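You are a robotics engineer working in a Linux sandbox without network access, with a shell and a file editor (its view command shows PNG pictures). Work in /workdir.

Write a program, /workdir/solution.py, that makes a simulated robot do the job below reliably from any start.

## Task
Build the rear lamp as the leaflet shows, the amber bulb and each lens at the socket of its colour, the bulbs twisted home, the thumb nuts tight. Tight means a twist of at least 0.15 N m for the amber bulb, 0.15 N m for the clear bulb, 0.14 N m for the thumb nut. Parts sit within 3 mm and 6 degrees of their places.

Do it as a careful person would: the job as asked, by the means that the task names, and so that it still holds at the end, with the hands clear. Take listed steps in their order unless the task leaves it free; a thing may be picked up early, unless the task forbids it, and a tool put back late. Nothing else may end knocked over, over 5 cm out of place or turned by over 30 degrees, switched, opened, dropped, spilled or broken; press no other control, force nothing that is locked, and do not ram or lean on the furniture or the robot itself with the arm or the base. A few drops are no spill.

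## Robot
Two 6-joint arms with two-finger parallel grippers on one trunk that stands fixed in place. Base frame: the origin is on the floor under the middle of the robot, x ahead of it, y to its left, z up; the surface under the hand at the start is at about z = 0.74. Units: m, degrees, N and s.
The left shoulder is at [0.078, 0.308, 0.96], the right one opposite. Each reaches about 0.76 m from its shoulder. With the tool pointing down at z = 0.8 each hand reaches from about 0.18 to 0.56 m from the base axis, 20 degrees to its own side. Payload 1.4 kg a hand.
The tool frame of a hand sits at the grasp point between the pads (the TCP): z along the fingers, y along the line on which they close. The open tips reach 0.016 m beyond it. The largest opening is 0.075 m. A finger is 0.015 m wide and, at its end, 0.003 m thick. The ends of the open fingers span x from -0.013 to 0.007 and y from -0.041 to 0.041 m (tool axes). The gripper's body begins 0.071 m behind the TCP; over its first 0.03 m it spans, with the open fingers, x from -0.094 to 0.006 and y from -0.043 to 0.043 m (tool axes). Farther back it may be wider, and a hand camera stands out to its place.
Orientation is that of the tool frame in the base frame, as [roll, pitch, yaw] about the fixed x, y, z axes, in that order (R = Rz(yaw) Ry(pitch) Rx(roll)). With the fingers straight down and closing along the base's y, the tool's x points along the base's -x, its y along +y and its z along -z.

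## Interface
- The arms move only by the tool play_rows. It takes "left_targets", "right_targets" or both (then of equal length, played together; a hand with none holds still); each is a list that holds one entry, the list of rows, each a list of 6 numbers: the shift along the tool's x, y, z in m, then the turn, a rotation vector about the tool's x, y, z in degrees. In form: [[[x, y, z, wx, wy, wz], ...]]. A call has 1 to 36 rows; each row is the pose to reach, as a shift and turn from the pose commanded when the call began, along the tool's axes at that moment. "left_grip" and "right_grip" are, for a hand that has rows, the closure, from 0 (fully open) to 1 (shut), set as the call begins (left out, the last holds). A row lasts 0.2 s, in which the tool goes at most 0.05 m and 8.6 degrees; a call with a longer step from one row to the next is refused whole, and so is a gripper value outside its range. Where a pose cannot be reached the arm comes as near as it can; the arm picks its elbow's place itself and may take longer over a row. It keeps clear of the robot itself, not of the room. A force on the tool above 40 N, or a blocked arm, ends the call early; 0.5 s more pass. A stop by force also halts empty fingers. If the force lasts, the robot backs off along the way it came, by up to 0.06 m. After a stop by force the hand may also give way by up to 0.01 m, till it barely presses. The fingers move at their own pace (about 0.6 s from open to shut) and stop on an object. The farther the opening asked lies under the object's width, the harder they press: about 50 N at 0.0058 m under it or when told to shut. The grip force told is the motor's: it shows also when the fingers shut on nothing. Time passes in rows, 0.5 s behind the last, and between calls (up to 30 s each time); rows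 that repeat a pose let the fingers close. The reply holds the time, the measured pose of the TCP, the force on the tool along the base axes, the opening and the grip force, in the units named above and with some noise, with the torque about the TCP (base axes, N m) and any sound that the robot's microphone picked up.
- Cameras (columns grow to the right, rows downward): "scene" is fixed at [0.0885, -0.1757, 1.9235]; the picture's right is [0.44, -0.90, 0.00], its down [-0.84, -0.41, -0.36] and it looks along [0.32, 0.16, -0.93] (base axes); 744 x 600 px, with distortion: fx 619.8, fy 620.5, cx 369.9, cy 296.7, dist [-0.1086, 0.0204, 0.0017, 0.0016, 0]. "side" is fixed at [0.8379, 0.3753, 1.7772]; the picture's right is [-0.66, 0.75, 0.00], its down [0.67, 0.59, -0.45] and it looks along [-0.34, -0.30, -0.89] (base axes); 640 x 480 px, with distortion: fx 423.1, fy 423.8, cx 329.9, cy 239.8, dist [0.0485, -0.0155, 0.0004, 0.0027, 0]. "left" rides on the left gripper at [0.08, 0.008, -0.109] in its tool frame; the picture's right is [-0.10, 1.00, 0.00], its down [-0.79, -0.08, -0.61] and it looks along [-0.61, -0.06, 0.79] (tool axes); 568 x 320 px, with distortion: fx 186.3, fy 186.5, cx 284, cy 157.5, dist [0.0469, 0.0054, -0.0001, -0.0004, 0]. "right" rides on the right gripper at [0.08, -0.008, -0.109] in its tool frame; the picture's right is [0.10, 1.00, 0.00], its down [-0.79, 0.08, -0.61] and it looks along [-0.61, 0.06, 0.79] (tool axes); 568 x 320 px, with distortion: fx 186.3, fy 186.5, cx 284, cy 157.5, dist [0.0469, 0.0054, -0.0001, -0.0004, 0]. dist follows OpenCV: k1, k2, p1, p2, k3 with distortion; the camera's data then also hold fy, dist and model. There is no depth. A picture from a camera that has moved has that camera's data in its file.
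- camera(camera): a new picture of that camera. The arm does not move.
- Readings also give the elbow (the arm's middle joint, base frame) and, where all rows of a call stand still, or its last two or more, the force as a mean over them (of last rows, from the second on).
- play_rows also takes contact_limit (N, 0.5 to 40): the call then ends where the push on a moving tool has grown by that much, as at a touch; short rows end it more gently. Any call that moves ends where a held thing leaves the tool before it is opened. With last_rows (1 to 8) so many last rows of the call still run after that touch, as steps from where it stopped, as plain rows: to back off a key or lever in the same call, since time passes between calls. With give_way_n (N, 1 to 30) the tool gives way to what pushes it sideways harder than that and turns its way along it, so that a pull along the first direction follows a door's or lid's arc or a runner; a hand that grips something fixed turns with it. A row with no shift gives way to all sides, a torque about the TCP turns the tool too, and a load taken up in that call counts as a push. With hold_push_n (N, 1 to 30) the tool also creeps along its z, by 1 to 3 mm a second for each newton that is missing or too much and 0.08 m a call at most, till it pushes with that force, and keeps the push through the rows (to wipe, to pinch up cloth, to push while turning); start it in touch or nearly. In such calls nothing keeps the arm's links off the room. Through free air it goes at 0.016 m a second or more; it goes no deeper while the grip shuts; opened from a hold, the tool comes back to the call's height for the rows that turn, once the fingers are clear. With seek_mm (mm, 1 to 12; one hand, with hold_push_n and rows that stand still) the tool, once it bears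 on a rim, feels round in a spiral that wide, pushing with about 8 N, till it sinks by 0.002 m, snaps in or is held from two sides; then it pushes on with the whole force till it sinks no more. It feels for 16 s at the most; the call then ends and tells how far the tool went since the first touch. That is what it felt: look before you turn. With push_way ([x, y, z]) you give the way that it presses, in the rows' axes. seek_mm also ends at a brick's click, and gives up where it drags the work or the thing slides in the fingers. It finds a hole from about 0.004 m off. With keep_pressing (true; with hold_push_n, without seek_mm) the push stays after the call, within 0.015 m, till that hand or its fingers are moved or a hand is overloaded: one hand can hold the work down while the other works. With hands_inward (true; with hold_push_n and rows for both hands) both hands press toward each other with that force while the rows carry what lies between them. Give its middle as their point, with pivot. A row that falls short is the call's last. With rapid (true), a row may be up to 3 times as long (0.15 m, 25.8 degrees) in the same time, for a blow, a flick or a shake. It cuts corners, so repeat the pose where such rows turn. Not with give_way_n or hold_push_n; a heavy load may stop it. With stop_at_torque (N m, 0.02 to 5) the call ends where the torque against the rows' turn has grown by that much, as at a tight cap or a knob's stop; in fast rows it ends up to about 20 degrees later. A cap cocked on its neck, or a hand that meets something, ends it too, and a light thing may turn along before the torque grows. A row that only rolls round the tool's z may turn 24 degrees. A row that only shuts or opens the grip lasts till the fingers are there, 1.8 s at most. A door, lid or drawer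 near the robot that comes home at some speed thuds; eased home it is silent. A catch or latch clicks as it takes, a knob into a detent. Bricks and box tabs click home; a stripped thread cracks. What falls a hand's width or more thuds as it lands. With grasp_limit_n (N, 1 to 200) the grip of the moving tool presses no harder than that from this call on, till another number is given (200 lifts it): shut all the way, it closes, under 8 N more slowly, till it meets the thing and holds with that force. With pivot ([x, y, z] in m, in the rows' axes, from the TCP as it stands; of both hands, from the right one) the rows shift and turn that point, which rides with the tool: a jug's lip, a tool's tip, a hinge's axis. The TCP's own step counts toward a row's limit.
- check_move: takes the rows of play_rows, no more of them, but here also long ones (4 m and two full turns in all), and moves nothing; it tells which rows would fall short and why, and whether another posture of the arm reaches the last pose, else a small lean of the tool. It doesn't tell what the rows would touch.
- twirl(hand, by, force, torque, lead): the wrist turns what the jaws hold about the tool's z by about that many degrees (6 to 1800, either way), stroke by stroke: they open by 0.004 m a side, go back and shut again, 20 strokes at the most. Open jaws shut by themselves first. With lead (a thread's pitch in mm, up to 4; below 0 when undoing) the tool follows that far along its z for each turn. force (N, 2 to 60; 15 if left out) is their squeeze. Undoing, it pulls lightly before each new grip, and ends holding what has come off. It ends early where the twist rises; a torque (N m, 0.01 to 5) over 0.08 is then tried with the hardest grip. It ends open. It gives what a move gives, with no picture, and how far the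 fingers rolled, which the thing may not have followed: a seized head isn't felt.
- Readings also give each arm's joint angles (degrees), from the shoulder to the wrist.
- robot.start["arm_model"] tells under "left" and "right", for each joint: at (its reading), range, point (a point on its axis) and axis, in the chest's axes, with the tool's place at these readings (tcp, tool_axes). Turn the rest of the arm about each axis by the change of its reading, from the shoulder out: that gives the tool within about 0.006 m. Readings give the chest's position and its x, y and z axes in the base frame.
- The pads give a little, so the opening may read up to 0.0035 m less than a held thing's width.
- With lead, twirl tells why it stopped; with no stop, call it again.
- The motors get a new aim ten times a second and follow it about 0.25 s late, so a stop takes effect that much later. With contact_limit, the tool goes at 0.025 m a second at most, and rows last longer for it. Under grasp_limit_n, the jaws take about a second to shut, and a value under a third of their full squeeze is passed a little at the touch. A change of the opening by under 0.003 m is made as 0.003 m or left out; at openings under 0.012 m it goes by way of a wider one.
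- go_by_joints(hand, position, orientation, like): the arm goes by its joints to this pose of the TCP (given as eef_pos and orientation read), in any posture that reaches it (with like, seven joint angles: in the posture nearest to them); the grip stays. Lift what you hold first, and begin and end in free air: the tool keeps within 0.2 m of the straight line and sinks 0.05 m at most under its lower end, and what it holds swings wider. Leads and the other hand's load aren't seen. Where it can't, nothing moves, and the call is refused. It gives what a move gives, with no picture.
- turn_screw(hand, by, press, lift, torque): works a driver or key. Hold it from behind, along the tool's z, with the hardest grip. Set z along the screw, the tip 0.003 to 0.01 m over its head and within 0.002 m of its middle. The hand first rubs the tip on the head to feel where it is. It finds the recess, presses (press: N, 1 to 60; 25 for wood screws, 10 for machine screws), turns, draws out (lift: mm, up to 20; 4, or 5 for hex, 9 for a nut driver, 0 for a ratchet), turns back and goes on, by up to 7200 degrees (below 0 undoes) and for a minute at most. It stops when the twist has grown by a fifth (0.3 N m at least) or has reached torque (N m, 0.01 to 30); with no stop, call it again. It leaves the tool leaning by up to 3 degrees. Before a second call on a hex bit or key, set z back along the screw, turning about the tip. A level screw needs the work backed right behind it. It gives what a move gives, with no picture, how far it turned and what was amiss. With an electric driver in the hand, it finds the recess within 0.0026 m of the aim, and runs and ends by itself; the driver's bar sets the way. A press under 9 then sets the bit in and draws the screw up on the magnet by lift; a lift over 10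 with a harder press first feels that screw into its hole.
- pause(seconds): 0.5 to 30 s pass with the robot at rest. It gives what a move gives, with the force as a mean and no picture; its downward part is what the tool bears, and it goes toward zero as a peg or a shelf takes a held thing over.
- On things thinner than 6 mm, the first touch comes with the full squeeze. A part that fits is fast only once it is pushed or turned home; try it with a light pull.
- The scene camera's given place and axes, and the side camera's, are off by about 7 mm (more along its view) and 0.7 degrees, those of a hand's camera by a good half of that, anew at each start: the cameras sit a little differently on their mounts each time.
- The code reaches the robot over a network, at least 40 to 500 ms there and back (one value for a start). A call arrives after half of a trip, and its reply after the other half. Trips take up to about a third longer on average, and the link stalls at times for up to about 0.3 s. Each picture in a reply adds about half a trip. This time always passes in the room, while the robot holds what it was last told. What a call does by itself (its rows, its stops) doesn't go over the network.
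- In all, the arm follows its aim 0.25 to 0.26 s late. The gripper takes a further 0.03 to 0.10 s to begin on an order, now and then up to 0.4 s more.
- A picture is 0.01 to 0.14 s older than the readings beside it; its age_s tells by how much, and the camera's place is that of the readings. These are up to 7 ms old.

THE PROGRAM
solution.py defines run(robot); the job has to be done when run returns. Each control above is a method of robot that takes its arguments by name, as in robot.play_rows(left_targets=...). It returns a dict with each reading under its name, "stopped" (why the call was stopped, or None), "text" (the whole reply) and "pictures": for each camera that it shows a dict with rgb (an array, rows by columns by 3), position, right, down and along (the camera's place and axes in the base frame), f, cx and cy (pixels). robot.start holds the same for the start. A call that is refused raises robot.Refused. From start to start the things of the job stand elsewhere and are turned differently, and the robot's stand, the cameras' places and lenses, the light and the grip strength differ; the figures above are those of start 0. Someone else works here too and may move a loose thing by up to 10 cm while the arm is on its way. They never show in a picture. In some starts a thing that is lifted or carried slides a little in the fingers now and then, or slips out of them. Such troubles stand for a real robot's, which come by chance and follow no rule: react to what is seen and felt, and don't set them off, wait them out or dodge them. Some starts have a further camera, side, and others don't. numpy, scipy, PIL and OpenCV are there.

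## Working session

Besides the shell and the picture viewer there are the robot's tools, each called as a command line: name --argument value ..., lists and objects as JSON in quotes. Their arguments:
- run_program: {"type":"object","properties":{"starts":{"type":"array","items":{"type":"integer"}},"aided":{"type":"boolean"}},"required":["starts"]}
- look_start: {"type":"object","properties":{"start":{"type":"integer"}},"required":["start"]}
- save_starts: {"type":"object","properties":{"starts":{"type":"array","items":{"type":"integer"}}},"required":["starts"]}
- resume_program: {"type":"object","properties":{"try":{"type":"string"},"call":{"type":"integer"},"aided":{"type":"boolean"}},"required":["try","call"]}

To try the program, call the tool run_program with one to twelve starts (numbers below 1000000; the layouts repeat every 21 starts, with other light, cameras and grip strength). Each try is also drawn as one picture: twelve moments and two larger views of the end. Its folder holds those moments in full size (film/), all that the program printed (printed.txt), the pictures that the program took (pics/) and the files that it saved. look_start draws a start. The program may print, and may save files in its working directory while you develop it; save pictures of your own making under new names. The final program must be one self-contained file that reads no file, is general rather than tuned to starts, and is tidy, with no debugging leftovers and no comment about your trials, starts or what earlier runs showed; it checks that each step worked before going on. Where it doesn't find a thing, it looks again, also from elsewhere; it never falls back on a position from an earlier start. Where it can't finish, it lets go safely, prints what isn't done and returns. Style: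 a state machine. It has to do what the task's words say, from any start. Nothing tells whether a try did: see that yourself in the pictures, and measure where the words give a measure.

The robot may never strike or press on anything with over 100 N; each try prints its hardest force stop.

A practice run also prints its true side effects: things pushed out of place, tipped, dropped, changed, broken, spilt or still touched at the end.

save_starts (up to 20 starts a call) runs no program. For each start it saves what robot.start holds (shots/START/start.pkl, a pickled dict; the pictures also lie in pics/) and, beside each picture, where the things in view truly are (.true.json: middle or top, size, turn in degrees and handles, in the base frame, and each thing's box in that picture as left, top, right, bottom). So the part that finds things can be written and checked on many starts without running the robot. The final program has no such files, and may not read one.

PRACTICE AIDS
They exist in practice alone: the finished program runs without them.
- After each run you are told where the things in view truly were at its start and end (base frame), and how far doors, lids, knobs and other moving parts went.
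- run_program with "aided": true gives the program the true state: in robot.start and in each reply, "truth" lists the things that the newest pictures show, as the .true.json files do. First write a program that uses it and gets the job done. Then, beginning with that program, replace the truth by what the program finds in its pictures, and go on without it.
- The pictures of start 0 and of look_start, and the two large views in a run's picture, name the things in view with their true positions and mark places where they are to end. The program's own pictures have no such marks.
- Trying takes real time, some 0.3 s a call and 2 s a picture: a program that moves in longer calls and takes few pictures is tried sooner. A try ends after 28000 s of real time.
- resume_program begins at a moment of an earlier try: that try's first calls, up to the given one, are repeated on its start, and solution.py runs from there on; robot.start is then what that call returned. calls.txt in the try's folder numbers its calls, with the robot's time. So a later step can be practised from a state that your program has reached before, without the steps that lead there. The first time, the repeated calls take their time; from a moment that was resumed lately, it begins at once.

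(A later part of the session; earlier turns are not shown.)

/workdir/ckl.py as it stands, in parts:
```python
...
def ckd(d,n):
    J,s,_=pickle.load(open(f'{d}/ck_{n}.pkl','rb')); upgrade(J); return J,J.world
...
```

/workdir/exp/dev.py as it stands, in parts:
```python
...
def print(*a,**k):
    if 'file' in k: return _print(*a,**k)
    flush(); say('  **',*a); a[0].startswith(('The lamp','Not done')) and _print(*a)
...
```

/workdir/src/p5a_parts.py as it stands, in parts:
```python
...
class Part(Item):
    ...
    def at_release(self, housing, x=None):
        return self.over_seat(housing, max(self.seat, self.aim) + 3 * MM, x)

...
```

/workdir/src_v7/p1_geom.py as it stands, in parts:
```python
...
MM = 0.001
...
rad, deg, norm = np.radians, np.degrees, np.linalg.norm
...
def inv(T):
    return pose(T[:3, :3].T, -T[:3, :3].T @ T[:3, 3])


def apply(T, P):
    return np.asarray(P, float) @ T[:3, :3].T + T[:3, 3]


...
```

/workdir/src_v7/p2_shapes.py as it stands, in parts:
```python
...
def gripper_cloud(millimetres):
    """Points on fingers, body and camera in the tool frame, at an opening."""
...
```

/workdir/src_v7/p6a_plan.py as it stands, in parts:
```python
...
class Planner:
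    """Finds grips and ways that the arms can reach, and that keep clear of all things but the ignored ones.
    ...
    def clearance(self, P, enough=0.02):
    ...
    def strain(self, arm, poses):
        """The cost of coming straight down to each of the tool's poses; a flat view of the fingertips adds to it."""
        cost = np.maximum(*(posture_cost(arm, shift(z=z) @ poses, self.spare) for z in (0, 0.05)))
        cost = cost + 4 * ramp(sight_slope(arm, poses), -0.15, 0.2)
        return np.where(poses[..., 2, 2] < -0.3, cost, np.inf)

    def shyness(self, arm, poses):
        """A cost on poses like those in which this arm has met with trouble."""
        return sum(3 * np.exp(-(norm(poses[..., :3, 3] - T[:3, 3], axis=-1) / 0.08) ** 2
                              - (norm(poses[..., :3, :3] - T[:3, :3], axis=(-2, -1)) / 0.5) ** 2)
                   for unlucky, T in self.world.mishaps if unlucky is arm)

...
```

```bash
cd /workdir; sed -n '1,60p;120,185p' runs/077_start48/log.txt | cut -c1-200; sed -n '270,335p;420,450p' runs/077_start48/log.txt | cut -c1-200
```

```text
START  @0 t0
CALIBRATE  @6 t11
  survey scene [ 346. -636.  570.] leaflet  | housing e[18,-13,0] | seal e[18,-16,0] | bezel e[18,-23,0] | reflector block  | bulb block  | red lens e[10,-20,0] | amber lens e[10,-19,0] | clear lens e
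  L10 seal 1.00/489e[9,-5,0]
  L12 seal 1.00/485e[7,-7,0]
  L14 housing 0.90/247e[5,-7,0]
  L16 housing 0.92/358e[5,-7,0]
  L21 housing 0.96/291e[5,-4,0]
  L23 housing 0.95/293e[5,-5,0]
  L25 bezel 0.90/400e[1,-8,0]
  L27 bezel 0.88/385e[1,-8,0]
  survey scene [ 334. -620.  584.] leaflet  | housing e[3,-5,0] | seal e[8,-4,0] | bezel e[1,-8,0] | reflector block  | bulb block  | red lens e[-4,-7,0] | amber lens e[-5,-5,0] | clear lens e[-1,-11,
SURVEY  @29 t66
INSPECT housing @29 t66
  L32 housing 0.94/318e[3,-5,0]
INSPECT reflector @32 t75
  L34 housing 0.95/127e[3,-5,0] | refl 0.85~0.84/208e[3,-4,0]
INSPECT red lens @34 t77
  L36 housing 0.87/78e[2,-6,0] | refl 0.71/122e[2,-6,0] | red lens 0.82~0.82/135e[1,-5,0] | nut 0.95/58e[0,-5,0]
INSPECT clear lens @36 t81
  L38 red lens 0.73/111e[1,-5,0] | clear lens 0.80~0.80/123e[2,-6,0]
INSPECT amber lens @38 t84
  L40 clear lens 0.85/44e[2,-5,0] | nut 1.00/44e[0,-5,0] | amber lens 0.83~0.84/139e[-1,-5,0]
INSPECT bezel @40 t86
  L42 housing 0.90/169e[2,-6,0] | bezel 0.89~0.90/363e[-1,-6,0]
INSPECT clear bulb @42 t88
  L46 clear bulb 0.71>0.68/79e[2,-3,0]t82/82
INSPECT amber bulb @46 t100
  L48 housing 0.87/110e[2,-7,0] | amber bulb 0.83~0.85/58e[5,-4,0]t82/82
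INSPECT clear bulb @48 t105
  L50 clear bulb 0.68>0.67/71e[6,-5,0]
INSPECT reflector @50 t109
  L52 refl 0.23>0.71/226e[5,-9,0] | nut 0.87~0.87/20e[85,737,0]
INSPECT reflector @52 t116
  L54 nut? 0.19/40e[86,738,0] | refl 0.48>0.65/231e[6,-9,0]
INSPECT seal @54 t120
  L56 seal 1.00/514e[8,-11,0]
HAUL reflector @56 t128
  pick reflector [499.9 -91.  756.2] right cost 0.5 lean 10 pitch 10 -> [ 504. -300.  740.]
  L61 housing 0.93/139e[2,-13,0] | refl 0.79~0.79/235e[2,-12,0]
  L63 housing 0.87/138e[2,-13,0] | refl 0.77~0.78/251e[2,-12,0]
  settled [ 0.8  1.3 -0.7] 1
  shut 52.3 48.2 z38
  L69 refl 0.83/191e[2,-9,1]t1/1
  L71 housing 0.94/235e[2,-13,0] | bezel 0.84/135e[-2,-13,0] | red lens 0.86/177e[1,-11,0] | clear lens 0.80/134e[1,-12,0] | nut 1.00/36e[0,-11,0] | refl 0.81/191e[0,-12,0]t1/0
  release reflector off [0.  0.  1.2] tilt 0.3 F [-0.4  2.   3.8]
  L75 housing 0.91/218e[3,-13,0] | bezel 0.85/151e[-1,-13,0] | red lens 0.88/182e[2,-11,0] | clear lens 0.84/131e[1,-12,0] | nut 1.00/34e[0,-11,0] | refl 0.82~0.82/243e[1,-12,0]
HAUL reflector @75 t171
  pull -0.138 [-95.3  55. ]
  L80 seal 1.00/333e[7,-13,0] | housing 0.89/262e[3,-11,0]
  shut 5.2 22.6 z52
INSPECT housing @89 t204
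  L92 seal 1.00/253e[7,-12,0] | housing 0.94/225e[3,-11,0]
HAUL reflector @92 t207
  pull 0.138 [-193.2  -51.8]
  L98 housing 0.90/396e[3,-11,0]
  shut 5.2 20.8 z55
INSPECT housing @106 t240
  L109 housing 0.94/240e[0,-10,0]
HAUL reflector @109 t243
  L212 housing 0.77~0.78/427e[3,-10,0] | clear bulb 0.62/71e[4,-10,0]
  unsure [1.2 0.8] z 1.0 major 123 sight -58 -0.79 tool y 38
  settled [ 0.6 -0.6 -0.3] 0
  L214 housing 0.74/450e[3,-10,0] | clear bulb 0.70/71e[4,-10,0]
  release clear bulb off [1.  0.4 0.1] tilt 1.5 F [0.1 0.1 5.8]
TURN clear bulb @219 t468
  turn clear bulb right 15 127 -53
  L224 housing 0.79~0.79/370e[5,-10,0]
  L226 housing 0.61/400e[5,-10,0]
  shut 23.8 46.6 z54
  torque 6 7 2 11 15 22 14 10 21 22 9 23 8 30 w 23.7 turned 148
  shut 24.2 48.7 z55
  torque 3 37 w 24.2 turned 162
FETCH amber bulb @250 t515
  pick clear bulb [382.9 114.7 751.2] left cost 3.2 lean 42 pitch 40 -> [446.  -73.9 756.4]
  L255 housing? 0.20/171e[6,-14,0] | clear bulb 0.63~0.62/94e[4,-8,0]t82/83
  L257 housing? 0.14/125e[6,-14,0] | clear bulb 0.64~0.63/93e[4,-8,0]t82/83
  settled [-1.2 -0.1 -0.4] 1
  shut 23.7 26.5 z20
  L263 clear bulb 0.60/64e[4,-9,1]t83/86
FIT clear bulb @263 t544
  L266 bezel 0.79/148e[0,-11,0] | red lens 0.86/141e[2,-10,1] | housing? 0.20~0.07/380e[6,-14,0]
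  L268 red lens 0.85/109e[2,-10,1] | housing? 0.08>0.33/186e[6,-14,0]
  ** fit: the housing is not where it was
RECOVER clear bulb @269 t560
  shut 23.7 26.7 z217
  L271 clear bulb 0.58~0.69/63e[3,-8,3]t5/1
FIT clear bulb @271 t561
  L273 red lens 0.82/141e[2,-10,1] | housing? 0.20~0.09/384e[6,-14,0]
  L275 red lens 0.80/110e[2,-10,1] | housing? 0.19~0.13/294e[6,-14,0]
  ** fit: the housing is not where it was
RECOVER clear bulb @276 t568
  shut 23.7 26.5 z219
  L278 clear bulb 0.67/63e[2,-9,3]t4/1
  L280 clear bulb 0.68/62e[4,-8,0]t79/79
  release clear bulb off [ 1.9  0.  -0.3] tilt 0.3 F [-0.3 -1.6  2.7]
  L284 clear bulb 0.68~0.66/96e[3,-9,0]t82/82
SURVEY clear bulb @284 t581
INSPECT housing @284 t581
  L289 housing? 0.16>0.28/240e[5,-13,0]
  L291 housing? 0.08>0.10/389e[5,-13,0]
  L293 housing? 0.14>0.21/299e[5,-13,0]
SURVEY housing @293 t606
  survey scene [ 338. -622.  568.] leaflet  | housing e[10,-8,0] | reflector block  | bulb block 
INSPECT housing @295 t613
  L299 housing 0.85~0.85/351e[3,-11,0]
FETCH amber bulb @299 t620
  pick clear bulb [634.3  67.9 751.2] left cost 4.2 lean 47 pitch 35 -> [385.9 -10.3 755.9]
  L303 housing 0.75/214e[4,-10,0] | clear bulb 0.63~0.60/91e[3,-9,0]t82/82
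  L305 housing? 0.70/176e[4,-9,0] | clear bulb 0.70~0.69/91e[3,-8,0]t82/82
  settled [-1.1 -1.1  0.1] 1
  shut 23.8 28.0 z20
  L311 clear bulb 0.64/61e[1,-9,4]t82/81
FIT clear bulb @311 t640
  L314 housing 0.78~0.77/267e[4,-10,0] | clear bulb 0.72/62e[3,-9,4]t2/1
  unsure [0.9 0.8] z 1.5 major 93 sight -43 -1.0 tool y 149
  settled [-0.8 -0.2 -1.6] 0
  L316 red lens 0.77/117e[2,-10,1] | housing 0.77/327e[3,-10,0] | clear bulb 0.76/62e[4,-9,3]t1/1
  release clear bulb off [-0.2  1.6  4.3] tilt 0.7 F [-1.5  2.4  5.3]
TURN clear bulb @321 t660
  turn clear bulb right 0 152 -68
  L328 housing 0.79~0.79/601e[3,-10,0]
  L330 housing 0.75/619e[3,-10,0]
  shut 24.1 47.2 z58
  torque -2 3 6 6 16 21 19 47 w 24.1 turned 94
FETCH amber bulb @342 t694
  L496 housing 0.67/156e[3,-9,0] | red lens 0.79/114e[4,-8,-1]t3/1
  settled [-0.6 -1.4 -1.6] 5
  stir [3.1 3.1 4.2] [ 0.5 -1.   2.5]
  release red lens off [-1.  -1.2  1. ] tilt 0.4 F [ 2.4  2.3 -1.8]
CHECK red lens @505 t987
  seated 0.86 d1.4 [-0.8 -0.9  0.4] t0
  astray 0.86 d1.8 [-1.2 -1.2 -0.2] t0
  L508 housing 0.76~0.76/164e[3,-9,0] | red lens 0.86~0.86/125e[4,-8,1]
FETCH amber lens @508 t990
  pick amber lens [ 415.4 -465.   759.4] right cost 1.9 lean 25 pitch 25 -> [534.    9.8 775.2]
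  L511 bezel 0.71/110e[0,-11,0] | nut 1.00/57e[1,-9,-1] | amber lens 0.83/144e[0,-10,0]
  L513 bezel 0.86/97e[0,-11,0] | nut 0.84/65e[1,-9,-1] | amber lens 0.82/147e[0,-10,1]
  settled [ 1.2 -0.  -0.1] 0
  shut 58.3 21.2 z29
  L518 amber lens 0.90/104e[1,-10,2]t0/4
FIT amber lens @518 t1003
  ** fit: there is no way to bring the amber lens to its seat
RECOVER amber lens @518 t1003
  shut 58.3 21.2 z77
  L521 bezel 0.83/104e[0,-11,-1] | nut 1.00/56e[1,-9,0] | amber lens 0.93/104e[0,-10,2]t1/4
FIT amber lens @521 t1006
  ** fit: there is no way to bring the amber lens to its seat
RECOVER amber lens @521 t1006
  shut 58.3 20.7 z126
  L524 bezel 0.82/113e[0,-11,-1] | nut 1.00/21e[1,-9,0] | amber lens 0.91/102e[1,-10,2]t1/4
  L526 bezel 0.94/175e[0,-11,-1] | amber lens 0.91/104e[0,-9,0]t4/0
  release amber lens off [0.  0.  0.9] tilt 0.8 F [-1.7 -1.3  3.1]
  L530 bezel 0.92/179e[0,-10,-1] | amber lens 0.85~0.85/144e[-1,-11,0]
SURVEY amber lens @530 t1019
FETCH amber lens @530 t1019
  pick amber lens [ 460.1 -485.3  759.1] right cost 2.0 lean 25 pitch 25 -> [534.1  10.1 775.2]
  L532 bezel 0.95/175e[0,-10,-1] | amber lens 0.88/146e[-1,-11,0]
  L534 bezel 0.97/166e[0,-10,-1] | amber lens 0.71~0.70/147e[-1,-11,0]
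  settled [ 0.5 -1.9  0.1] 1
  shut 58.1 21.9 z29
  L541 amber lens 0.92/105e[-1,-10,1]t0/3
FIT amber lens @541 t1030
  ** fit: there is no way to bring the amber lens to its seat
RECOVER amber lens @541 t1030
  shut 58.1 21.5 z77
  L544 bezel 0.88/278e[0,-10,-1] | amber lens 0.92/105e[0,-10,1]t0/3
FIT amber lens @544 t1033
  ** fit: there is no way to bring the amber lens to its seat
RECOVER amber lens @544 t1033
  shut 58.0 21.7 z125
  L547 bezel 0.85/315e[0,-10,-1] | amber lens 0.88/105e[0,-9,0]t0/4
  L549 bezel 0.74/85e[0,-10,-1] | nut 0.92/39e[0,-9,0] | amber lens 0.89/106e[0,-9,1]t3/0
  release amber lens off [0.  0.  1.8] tilt 0.6 F [-0.6  0.6  2.8]
  L553 bezel 0.85/102e[0,-10,-1] | nut 1.00/39e[0,-9,0] | amber lens 0.81~0.82/145e[1,-9,0]
SURVEY amber lens @553 t1048
FETCH amber lens @553 t1048
  pick amber lens [ 461.7 -483.   759.1] right cost 2.0 lean 25 pitch 25 -> [534.    9.9 775.2]
  L555 bezel 0.78/101e[0,-10,-1] | nut 1.00/39e[0,-9,0] | amber lens 0.81/146e[1,-9,0]
  L557 bezel? 0.60/93e[0,-10,-1] | nut 0.82/42e[0,-9,0] | amber lens 0.81/146e[1,-9,0]
  settled [ 0.8 -0.5  1.3] 0
  shut 58.1 21.8 z30
  L562 amber lens 0.85/105e[1,-10,2]t0/3
FIT amber lens @562 t1057
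  L564 housing 0.73~0.75/132e[3,-8,0] | amber lens 0.86/105e[5,-8,-1]t2/2
  unsure [0.9 0.8] z 0.6 major 59 sight 39 -0.67 tool y 127
  L566 housing 0.74/195e[3,-9,0] | amber lens 0.85/106e[5,-9,-1]t4/1
  settled [0.9 0.9 1.4] 5
  release amber lens off [-1.  -1.4  3.6] tilt 0.2 F [-1.  -2.3  1.5]
CHECK amber lens @574 t1083
  seated 0.82 d1.4 [-1.  -0.6  0.7] t0
  astray 0.79 d2.3 [-2. -1. -0.] t1
  shut 18.6 48.8 z65
  torque 5 5 14 14 15 18 24 28 31 36 w 18.6 turned 2186
FETCH thumb nut @801 t1490
  pick thumb nut [ 437.3 -342.6  746.9] right cost 10.6 lean 40 pitch 40 -> [596.9  20.8 790.9]
  L804 housing 0.86/193e[3,-8,0] | nut 0.87/51e[0,-9,0]
  L806 housing 0.84/199e[3,-8,0] | nut 0.81/51e[1,-9,0]
  settled [ 0.2  0.6 -1.3] 1
  shut 18.8 27.1 z19
  L813 nut 0.71/25e[2,-8,0]
FIT thumb nut @813 t1507
  L815 housing 0.55~0.61/73e[2,-10,0] | nut 0.66/25e[4,-8,-2]t1/1
  unsure [1.6 1. ] z 0.6 major 40 sight 31 -0.36 tool y 119
  L817 housing 0.64/114e[2,-10,0] | nut 0.66/25e[5,-8,-1]
  settled [1.5 1.2 1.7] 5
  stir [3.7 1.9 2. ] [-0.4 -0.8  5. ]
  leeway 1 3.4 inH [-141.4    1.6   46.9]
  leeway 0 0.6 inH [-139.8    3.7   45.7]
  release thumb nut off [-1.8  3.7 -2.3] tilt 1.6 F [-11.2  -7.7   4.3]
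TURN thumb nut @830 t1543
  ** turn: no hand can turn the thumb nut
RECOVER thumb nut @830 t1543
SURVEY thumb nut @832 t1546
INSPECT housing @832 t1546
  L836 housing 0.71~0.72/153e[0,-9,0]
HAUL thumb nut @836 t1559
  pull -0.138 [-67.3 251.1]
  L841 housing 0.72~0.68/86e[2,-9,0]
  shut 19.4 16.1 z62
INSPECT housing @848 t1581
  L851 housing 0.80~0.82/207e[4,-9,0]
HAUL thumb nut @851 t1585
```

```bash
cd /workdir; cat src/p5b_world.py src/p6b_drag.py
```

```text
# ---------------------------------------------------------------- the world as known

class World:
    """Both arms, the cameras and all things, kept up to date by pictures."""

    def __init__(self, robot):
        self.belief = belief = Belief()
        self.arms = [Arm(robot, hand, belief) for hand in HANDS]
        self.cameras = [FixedCamera(robot, name, belief) for name in ("scene", "side") if name in robot.start["pictures"]]
        self.housing, self.seal, self.bezel = Housing(belief), Seal(belief), Bezel(belief)
        self.leaflet = Leaflet(belief)
        self.blocks = [Block(belief, "reflector block", REFLECTOR_BLOCK, [(PEG, shift(x)) for x in (-0.08, 0, 0.08)]),
                       Block(belief, "bulb block", BULB_BLOCK)]
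        self.lenses = [Lens(belief, colour) for colour in ("red", "amber", "clear")]
        self.reflectors = [Reflector(belief) for _ in SOCKETS]
        self.nuts = [Nut(belief) for _ in STUDS]
        self.bulbs = [Bulb(belief, colour) for colour in ("amber", "clear", "clear")]
        self.small_parts = self.lenses + self.reflectors + self.nuts + self.bulbs
        self.items = [self.leaflet, self.housing, self.seal, self.bezel] + self.blocks + self.small_parts
        self.rests, self.false_hits, self.mishaps, self.edges = {}, [], [], None

    def things(self, *ignore):
        """All things whose place is known, at least roughly."""
        return [t for t in self.items + list(self.rests.values()) if t.status > Status.LOST and t not in ignore]

    def seats(self, part):
        """The free places along the housing that a part may go to."""
        sockets = self.housing.sockets
        if not sockets:
            return []
        if isinstance(part, Plate):
            return [0.0]
        if isinstance(part, Lens) or isinstance(part, Bulb) and part.colour == "amber":
            return [sockets[part.colour]]
        places = STUDS if isinstance(part, Nut) else [sockets["red"], sockets["clear"]] if isinstance(part, Bulb) else SOCKETS
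        taken = [t.seat_x for t in self.small_parts if type(t) is type(part) and t.status >= Status.SEATED]
        return [x for x in places if x not in taken]

    def tick_off(self, part):
        part.status = Status.DONE
        if not part.most_turn:
            self.housing.fitted.append(part)

    @staticmethod
    def doubt(part, weight=1):
        """A part may not be in its seat after all, and has to be looked for. Doubts that weigh four are for good."""
        part.put(part.T, spread(5, 3, 3, 3))
        part.status = Status.LOST if isinstance(part, Plate) else Status.SPOTTED
        part.fallen, part.nudges = True, part.nudges + weight

    def dismiss(self, item):
        """A thing is not where it seemed to be. A small one is looked for elsewhere, and at times once more where
        it was first missed."""
        item.status, item.fumbles = Status.LOST, 0
        if item in self.small_parts:
            self.false_hits.append((item.name, item.cloud()))
            item.missed_at += (item.T,)
            if len(item.missed_at) % 4 == 0:
                item.put(item.missed_at[0], spread(8, 1, 1, 3))
                item.status = Status.SPOTTED

    def note_fall(self, part):
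        """A dropped part may have knocked others on. It is lost, unless it is a small one over a broad thing."""
        for other in self.small_parts:
            if other.status == Status.KNOWN and norm((other.middle() - part.middle())[:2]) < 0.1 + part.shape.radius:
                other.status = Status.SPOTTED
        floor = self.floors(part)[-1]
        part.put(part.resting(rot_z(heading(part.T[:3, 0])), *part.middle()[:2], floor), spread(8, 1, 1, 3))
        part.status, part.fallen = Status.SPOTTED if floor and part in self.small_parts else Status.LOST, True

    def notice_seated(self, part):
        """Takes a part that is found in a free seat, or near enough to be rubbed in, as seated, unless that was in vain."""
        near = 0.025 if part.may_be_rubbed() else 6 * MM if part.most_turn else SEAT_TOLERANCE
        for x in self.seats(part) if part.nudges < max(4, part.most_nudges) else ():
            seat = part.over_seat(self.housing, part.seat, x)
            d = gap(seat, part.T)
            if max(norm(d[:2]), d[2], tilt_of(part.T) * part.shape.radius) < near and d[2] > -8 * MM:
                part.put(seat, part.in_seat, self.housing)
                part.seat_x, part.status = x, Status.SEATED

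    def bulb_holes(self):
        block = self.blocks[1]
        holes = apply(block.T, [(x, 0, 0) for x, _ in block.shape.holes])[:, :2]
        return holes if block.status > Status.LOST else holes[:0]

    def floors(self, part):
        """The heights of the bench and of the broad things that a part may be lying on."""
        below = [t for t in self.things(part, self.leaflet) if isinstance(t.shape, Slab)
                 and (np.abs(apply(inv(t.T), part.middle())[:2]) < t.shape.half + 0.015).all()]
        return [0.0] + sorted(t.T[2, 3] + t.shape.height - BENCH for t in below)[-1:]

    def may_lean(self, part):
        """Whether a broad thing is near enough for the part to lean on it."""
        foot = (part.middle() * (1, 1, 0) + UP * (BENCH + 4 * MM))[None]
        return any(shape.distance(apply(inv(A), foot))[0] < part.shape.r.max() + 3 * MM
                   for t in self.things(part) if isinstance(t.shape, Slab) for shape, A in t.placed())

    # Finding things in the whole picture

    def survey(self, eye):
        """Looks for all lost things in one picture of a fixed camera or a hand."""
        view = self.picture(eye)
        overview = Overview(view)
        if eye is self.cameras[0]:
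            self.edges = overview.bench_edges()
        front, right, left = self.edges
        P = np.mgrid[front + 3 * MM:Overview.FAR:80j, right + 6 * MM:left - 6 * MM:150j, BENCH:1].reshape(3, -1).T
        overview.cover(P[view.shows(P, 1)], 0, inside=False)
        for P in [P for arm in self.arms if eye in self.cameras for P in arm.bulk()]:
            overview.cover(P)
        for thing in self.things(self.housing, self.seal, self.bezel):
            self.rule_out(overview, thing)
        overview.tops = overview.free
        for thing in self.things(*self.small_parts):
            self.rule_out(overview, thing)
        for second, item in itertools.product((False, True), self.items):
            if item.status == Status.LOST and item in self.small_parts:
                self.spot(eye, overview, item, 0.28 if second else 0.48, second and item.fallen and item in self.lenses)
            elif item.status == Status.LOST:
                self.spot(eye, overview, item, 0.3, item.fallen)

    def spot(self, eye, overview, item, least, on_top):
        """Takes the best place for a thing, if it scores enough; on_top, also on the housing and the plates."""
        free = overview.free
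        overview.free = overview.tops if on_top else free
        for name, P in self.false_hits:
            if name == item.name:
                overview.cover(P)
        if item is self.blocks[1] and self.blocks[0].status > Status.LOST:
            overview.cover(self.blocks[0].cloud())
        score, T = item.spot(overview, self)
        overview.free = free
        if score < least:
            return
        item.put(T, item.doubt + spread(60, 0, 0, 0))
        sight = unit(T[:3, 3] - overview.view.T[:3, 3])
        information = np.zeros((6, 6))
        information[:3, :3] = (np.eye(3) - np.outer(sight, sight)) / (3 * MM) ** 2
        self.take_in(eye, overview.view, item, Sighting(T, information))
        item.status = Status.SPOTTED
        self.rule_out(overview, item)

    def rule_out(self, overview, thing):
        """Keeps the search for other things off this one. Parts may lie on the wooden ones, so these stay open."""
        if not isinstance(thing, (Block, Rest)):
            P = thing.cloud()
            P = np.vstack([P, P * (1, 1, 0) + UP * BENCH]) if isinstance(thing.shape, Slab) else P
            overview.cover(P, 4 if isinstance(thing.shape, Slab) else 2)

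    # Fitting outlines

    def picture(self, eye):
        """A picture in which the camera's own gripper is marked as blind."""
        view = eye.picture()
        if eye in self.arms:
            for sign in (1, -1):
                for near, far in itertools.pairwise(apply(eye.T, finger_corners(eye.width, sign))):
                    view.blank(np.vstack([near, far]), 3)
            view.blank(apply(eye.T, box((-94, 7), (-50, 50), (-100, -70))), 5)
        return view

    def apparent(self, eye, thing):
        carry = lever(thing.T[:3, 3] - eye.camera(eye.errors)[:3, 3])
        return thing.blocks() + [(eye, -carry @ eye.jacobian(eye.camera))]

    def unsure_ways(self, part, other):
        """The level ways, as columns, in which a part's place by another thing is least and most sure."""
        carry = lever(part.T[:3, 3] - other.T[:3, 3])
        cov = self.belief.expected(part.blocks() + [(owner, -carry @ block) for owner, block in other.blocks()])
        ways = np.linalg.eigh(cov[:2, :2])[1][:, ::-1]
        return ways * np.sign(ways.sum(0))

    def sight(self, arm, view, thing, stance=None):
        """Fits a thing to the picture, where it is expected or in the given stance."""
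        view.T = arm.camera(arm.errors)
        cov = self.belief.expected(self.apparent(arm, thing))
        own = self.housing.fitted if thing is self.housing else []
        others = [piece for t in self.things(thing, *own) for piece in t.placed()]
        T, cov = (thing.T, cov) if stance is None else (stance.T, cov + stance.cov)
        return locate(view, thing.features(), T, cov, others, thing.size_doubt)

    def take_in(self, eye, view, thing, sighting):
        seen = inv(view.T) @ sighting.T
        self.belief.learn(self.apparent(eye, thing), lambda: gap(thing.T, eye.camera(eye.errors) @ seen),
                          sighting.information)

    def observe(self, arm, view, thing, stances=(), sure=0.8):
        """Takes in the stance that fits best, the expected one first. Tells whether any fitted."""
        best, chosen = self.sight(arm, view, thing), None
        at_rest = thing in self.small_parts and thing.status == Status.KNOWN and thing.parent is None
        merit = 1.25 * best.evidence(thing.least_fit - 0.1) if at_rest else best.evidence(thing.least_fit)
        if thing.status < Status.KNOWN and not (best.length > 18 and self.has_room(thing, best.T)):
            best, merit = Sighting(thing.T), 0
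        for stance in () if best.good(sure) else stances:
            sighting = self.sight(arm, view, thing, stance)
            evidence = sighting.evidence(thing.least_fit, stance.handicap)
            if evidence > max(merit, LEAST_EVIDENCE) and self.has_room(thing, sighting.T):
                best, chosen, merit = sighting, stance, evidence
        if merit <= 0:
            return False
        if chosen is not None:
            thing.put(chosen.T, chosen.cov + spread(3, 0, 0, 0), thing.parent)
        self.take_in(arm, view, thing, best)
        return True

    def has_room(self, thing, T):
        """Whether a small part could be at T without sticking in a block, or in a thing whose place is well known."""
        P = apply(T, thing.shape.cloud)
        solids = [(shape, A, 5.5 * MM if t in self.blocks else 4 * MM) for t in self.things(thing)
                  if t.status >= Status.KNOWN or t in self.blocks for shape, A in t.placed()]
        return thing not in self.small_parts or all(shape.distance(apply(inv(A), P)).min() > -depth
                                                    for shape, A, depth in solids)

    def landmarks(self, view):
        """The things that help to tell where the hand is, broad ones first."""
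        return [t for t in [self.housing, self.bezel, self.seal] + self.lenses + self.reflectors + self.nuts
                if t.status == Status.KNOWN and t.parent is None
                and norm(t.middle() - view.T[:3, 3]) < 0.28 + t.shape.radius and view.shows(t.cloud()).mean() > 0.35]

    def look(self, arm, *leave):
        """Takes a hand picture and learns from the landmarks in it, but for the given things."""
        view = self.picture(arm)
        for thing in self.landmarks(view):
            if thing not in leave:
                sighting = self.sight(arm, view, thing)
                if sighting.good(thing.least_fit + 0.15, 20):
                    self.take_in(arm, view, thing, sighting)
        return view

    def identify(self, arm, view, item):
        """Finds out how a thing lies that is about where it is believed to be."""
        sure = 0.8 if item.status >= Status.KNOWN else 0.9
        stances = item.stances(self) + (item.stances_at_seats(self) if isinstance(item, Part) else [])
        if not self.observe(arm, view, item, stances, sure):
            return False
        item.status, view.T = Status.KNOWN, arm.camera(arm.errors)
        item.read(view)
        if isinstance(item, Part):
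            self.notice_seated(item)
        return True

    def learn_mount(self, arm):
        """Tells from the outline of the open fingers how the camera sits on the hand."""
        view = arm.picture()
        fingers = Thing(self.belief, "fingers", Fingers())
        fingers.put(arm.T, spread(0.2, 0.4, 0.1, 0.1), arm)
        sighting = locate(view, fingers.pieces(), fingers.T, self.belief.expected(self.apparent(arm, fingers)))
        if sighting.good(0.6, 60):
            self.take_in(arm, view, fingers, sighting)
        return sighting.good(0.6, 60)


# ---------------------------------------------------------------- planning where the housing goes

def place_of(T):
    return np.array([T[0, 3], T[1, 3], heading(T[:3, 0])])


def trailed(places, stud, pull):
    """Where the housing gets to when a stud is pulled by a vector: its other stud follows like a trailer's axle."""
    way, length = np.arctan2(pull[..., 1], pull[..., 0]), norm(pull, axis=-1)
    flip = np.where(stud > 0, 0, np.pi)
    off = 2 * np.arctan(np.tan(wrap(places[..., 2] + flip - way) / 2) * np.exp(-length / np.ptp(STUDS)))
    before, after = places[..., 2], way + off - flip
    return np.stack([places[..., 0] + pull[..., 0] + stud * (np.cos(before) - np.cos(after)),
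                     places[..., 1] + pull[..., 1] + stud * (np.sin(before) - np.sin(after)), after], -1)


class Haul:
    """Plans pulls at the studs that bring the housing to where the hands can turn its bulbs and nuts."""
    AXES = np.array([(x, 0, 0) for x in np.r_[STUDS, SOCKETS]])
    DISCS = np.array([(x, y, 0) for x in np.linspace(-0.128, 0.128, 7) for y in (-0.015, 0.015)]
                     + [(0.108, 0.029, 0), (-0.108, -0.029, 0)])
    PULLS = np.array([(s * np.cos(a), s * np.sin(a)) for a in rad(np.arange(0, 360, 15))
                      for s in (0.025, 0.05, 0.08, 0.11, 0.15, 0.2, 0.26)])
    PULL_COST, CLEARING_COST = 1.2, 1.5

    def __init__(self, world):
        self.world, self.here, self.planner = world, place_of(world.housing.T), Planner(world)
        loose = [t for t in world.things(world.housing) if t.parent is None]
        self.small = [t for t in loose if t in world.small_parts]
        self.floor = Floor([t.cloud() for t in loose if t not in self.small])
        self.bases = np.array([apply(arm.foot(arm.errors), ARM_BASE[arm.hand])[:2] for arm in world.arms])
        self.plates = [(plate, self.holds(plate)) for plate in (world.seal, world.bezel) if plate.parent is None]

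    def holds(self, plate):
        """The grips in which a plate can be picked up: cost, arm and tool."""
        planner = Planner(self.world, plate, self.world.housing, *self.small)
        found = [(grip.cost + planner.cheapest(arm, plate.T @ plate.spins @ grip.tool, plate.opening)[0], arm, grip.tool)
                 for arm in self.world.arms for grip in plate.grips]
        return [hold for hold in found if hold[0] < np.inf]

    def reach(self, P):
        return norm(P[..., None, :2] - self.bases, axis=-1)

    def awkwardness(self, places):
        """How hard the work on the housing is at each of the places."""
        axes = at_places(self.AXES, places)
        cost = np.interp(self.reach(axes).min(-1), (0.18, 0.25, 0.45, 0.48, 0.51, 0.54, 0.9), (5, 0, 0, 0.4, 2, 6, 20))
        cost = cost.sum(-1) + 0.6 * ramp(axes[:, :2, 0] - self.world.edges[0], 0.07, 0.015).sum(-1)
        for plate, holds in self.plates:
            if holds:
                goals = np.array([on_bench(*place, plate.aim) for place in places])[:, None] @ END_FOR_END
                ways = np.min([hold + self.planner.strain(arm, goals @ tool).min(1) for hold, arm, tool in holds], 0)
                cost += np.minimum(ways - min(hold[0] for hold in holds), 10)
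        return cost

    def nearness(self, places):
        """How far the housing keeps from fixed things and from the front edge, and from each small part."""
        fixed = self.floor.room(at_places(self.DISCS, places)).min(-1) - 0.025
        edge = at_places(self.AXES[:2], places)[..., 0].min(-1) - self.world.edges[0] - 0.012
        d = np.array([t.middle()[:2] for t in self.small]).reshape(-1, 2) - places[..., None, :2]
        c, s = np.cos(places[..., 2:]), np.sin(places[..., 2:])
        out = np.maximum(np.abs([c * d[..., 0] + s * d[..., 1], c * d[..., 1] - s * d[..., 0]])
                         - np.reshape((0.128, 0.02), (2,) + (1,) * places.ndim), 0)
        return np.minimum(fixed, edge), norm(out, axis=0) - 0.025 - np.array([t.shape.radius for t in self.small])

    def plan(self):
        """The pulls as (stud, vector), the places passed, and the small parts in their way."""
        room, rooms = self.nearness(self.here)
        tightest, nearest = min(room - 3 * MM, 4 * MM), np.minimum(rooms - 3 * MM, 12 * MM)
        beam = [(0.0, self.here, np.zeros(len(self.small), bool), [])]
        best = (self.awkwardness(self.here[None])[0], beam[0])
        moves = [(stud, pull) for stud in STUDS for pull in self.PULLS]
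        studs, pulls = (np.array(column) for column in zip(*moves))
        for _ in range(4):
            grown = {}
            for cost, place, blockers, way in beam:
                start = at_places(self.AXES[:2], place)[(studs > 0).astype(int), :2]
                ends = self.reach(np.array([start, start + pulls]))
                reach = np.where(ends.min(0) > 0.22, ends.max(0), np.inf).min(-1)
                push = -(pulls * (start - place[:2])).sum(1) / STUDS[1]
                passed = trailed(place, studs[:, None], pulls[:, None] * np.linspace(0.125, 1, 8)[:, None])
                room, rooms = self.nearness(passed)
                hit = blockers | (rooms < nearest).any(1)
                costs = (cost + self.PULL_COST + self.CLEARING_COST * (hit.sum(1) - blockers.sum()) + 2 * norm(pulls, axis=1)
                         + 2 * ramp(reach, 0.58, 0.67) + 15 * np.maximum(push, 0) + 2 * ramp(room, 0.022, 0).mean(1))
                for i in np.nonzero((reach < 0.67) & (push < 0.09) & (room.min(1) > tightest) & (costs < best[0]))[0]:
                    key = tuple(np.round(passed[i, -1] / (0.02, 0.02, 0.12)))
                    if key not in grown or costs[i] < grown[key][0]:
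                        grown[key] = costs[i], passed[i, -1], hit[i], way + [(*moves[i], passed[i])]
            if not grown:
                break
            nodes = list(grown.values())
            totals = np.array([node[0] for node in nodes]) + self.awkwardness(np.array([node[1] for node in nodes]))
            beam = [nodes[i] for i in np.argsort(totals)[:80]]
            best = min(best, (totals.min(), beam[0]), key=lambda option: option[0])
        _, _, blockers, way = best[1]
        return way, [t for t, hit in zip(self.small, blockers) if hit]
```

```bash
cd /workdir; cat > t42.py <<'EOF'
from ckl import *
for d,n in (('runs/077_start48',518),('runs/077_start48',541),('runs/077_start48',562)):
    J,w=ckd(d,n)
    arm=J.hands.arm; p=arm.held; goal=p.at_release(w.housing)
    pl=Planner(w,p,lenient=True)
    poses=goal@p.spins@inv(p.local)
    st=pl.strain(arm,poses); sh=pl.shyness(arm,poses)
    print(n,'local',inv(p.local)[:3,3]*1e3, deg(np.arccos(-inv(p.local)[2,2])))
    for i in np.argsort(st)[:8]:
        cloud=gripper_cloud(round(p.release/MM)); ends=cloud[:,2]>-0.02
        print(i,round(st[i],1),round(pl.clearance(apply(poses[i],cloud[ends]))*1e3,1),round(pl.clearance(apply(poses[i],cloud[~ends]))*1e3,1))
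EOF
python3 t42.py
```

```text
518 local [-2.9 -0.3 27.4] 21.838923777356648
0 inf 6.6 20.0
1 inf 6.6 20.0
2 inf 6.5 20.0
3 inf 6.5 20.0
4 inf 6.5 20.0
5 inf 6.5 20.0
6 inf 6.5 20.0
7 inf 6.5 20.0
541 local [-3.4 -0.3 29. ] 22.322218409646084
0 inf 6.6 20.0
1 inf 6.6 20.0
2 inf 6.5 20.0
3 inf 6.5 20.0
4 inf 6.5 20.0
5 inf 6.5 20.0
6 inf 6.5 20.0
7 inf 6.5 20.0
562 local [-3.5  0.1 28.9] 22.510922608000804
21 2.5 6.3 20.0
0 inf 6.9 20.0
2 inf 6.9 20.0
1 inf 6.9 20.0
4 inf 7.0 20.0
5 inf 7.0 20.0
6 inf 7.0 20.0
3 inf 7.0 20.0
```

```bash
cd /workdir; for d in runs/077_* runs/074_*; do echo $d; awk '/^TURN/{b=($2!="thumb")} /^  turn /{if(b) printf "  %s %s p%s:", $2,$4,$5} /^  torque/{if(b){s=$0; sub(/  torque/,"",s); sub(/w [0-9.]+ turned/,"T",s); printf "%s |", s}} /^(FETCH|CHECK|RECOVER|FINISH)/{if(b)print ""; b=0}' $d/log.txt; done | cut -c1-150; ls runs/077_start48 | grep -v -E '^(L_|ck_)'; cat runs/077_start48/printed.txt | tail -5
```

```text
runs/077_start24
  clear left p0: 2 5 4 9 14 21 19 35 T 94 |
  amber right p0: 8 8 10 13 14 56 T 96 |
  clear left p8: 6 8 7 7 17 20 17 43 T 94 |
runs/077_start25
runs/077_start28
  amber left p8: 9 7 7 10 18 22 23 37 T 94 |
  clear left p0: 1 5 8 13 14 11 22 24 17 36 T 92 |
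  clear left p0: 1 6 7 10 15 15 18 17 21 20 37 T 96 |
runs/077_start31
runs/077_start32
  clear left p0: 2 6 7 8 18 21 18 49 T 94 |
  clear left p0: 2 4 8 9 20 18 19 46 T 94 |
  amber right p0: 3 3 5 7 18 21 23 40 T 94 |
runs/077_start33
  amber right p8: 4 9 7 8 19 22 21 45 T 94 |
  clear right p0: 2 4 7 10 18 21 20 40 T 94 |
  clear right p0: 5 5 5 9 22 19 22 47 T 94 |
runs/077_start35
runs/077_start37
  amber left p8: 5 10 9 10 17 22 22 42 T 94 |
  clear right p8: 8 8 5 11 22 22 20 33 43 T 98 |
  clear right p0: 5 7 9 9 18 19 20 40 T 94 |
runs/077_start39
  clear left p0: 3 7 6 6 16 18 21 41 T 94 |
  amber left p0: 0 9 5 7 10 17 18 18 20 23 52 T 96 |
  clear left p0: 4 8 8 5 17 24 22 55 T 94 |
runs/077_start40
  amber right p8: 5 6 9 9 20 21 21 24 39 T 98 |
  clear right p0: 4 6 4 13 9 20 22 32 T 94 |
  clear right p0: 4 2 5 10 15 20 23 46 T 94 |
runs/077_start48
  clear right p15: 6 7 2 11 15 22 14 10 21 22 9 23 8 30 T 148 | 3 37 T 162 |
  clear right p0: -2 3 6 6 16 21 19 47 T 94 |
  amber left p25: 5 8 5 12 16 T 73 | 9 18 25 47 T 95 |
runs/077_start84
  amber right p0: 5 0 5 11 15 18 21 54 T 94 |
  clear right p0: 2 4 5 12 9 19 22 53 T 94 |
  clear left p0: 5 3 5 10 18 20 21 42 T 94 |
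runs/074_start23
  amber left p8: 7 2 1 10 22 24 20 53 T 94 |
  clear right p8: 7 8 8 11 19 22 12 52 T 104 |
  clear right p0: 7 5 6 12 19 20 20 56 T 94 |
runs/074_start27
  clear left p15: 8 8 8 12 19 15 18 26 3 44 T 122 |
  clear right p0: 0 5 5 10 11 16 15 17 19 27 T 92 |
  amber left p15: 5 8 6 14 14 17 16 21 22 21 46 T 96 |
runs/074_start30
  clear right p0: 2 4 6 9 16 19 16 47 T 94 |
  amber left p0: 2 6 10 7 18 23 21 46 T 94 |
  clear left p8: 6 7 8 9 20 20 24 52 T 94 |
runs/074_start34
  clear left p0: 2 9 4 9 23 22 20 56 T 94 |
  amber left p8: 4 4 4 12 19 23 22 63 T 94 |
  clear left p0: 2 5 4 7 19 21 20 40 T 94 |
runs/074_start41
  clear right p8: 5 10 5 9 18 22 23 47 T 94 |
  amber left p15: 5 6 6 11 19 21 22 41 T 94 |
  clear right p0: 7 6 7 9 16 19 23 49 T 94 |
runs/074_start57
  amber right p8: 5 8 6 10 20 20 23 49 T 94 |
  clear left p0: 3 6 6 10 21 23 19 41 T 94 |
  clear left p0: 4 6 5 9 19 20 19 52 T 94 |
calls.txt
film
film.png
log.txt
pics
printed.txt
solution.py
trace.txt
The lamp is built.
setbacks 8
```

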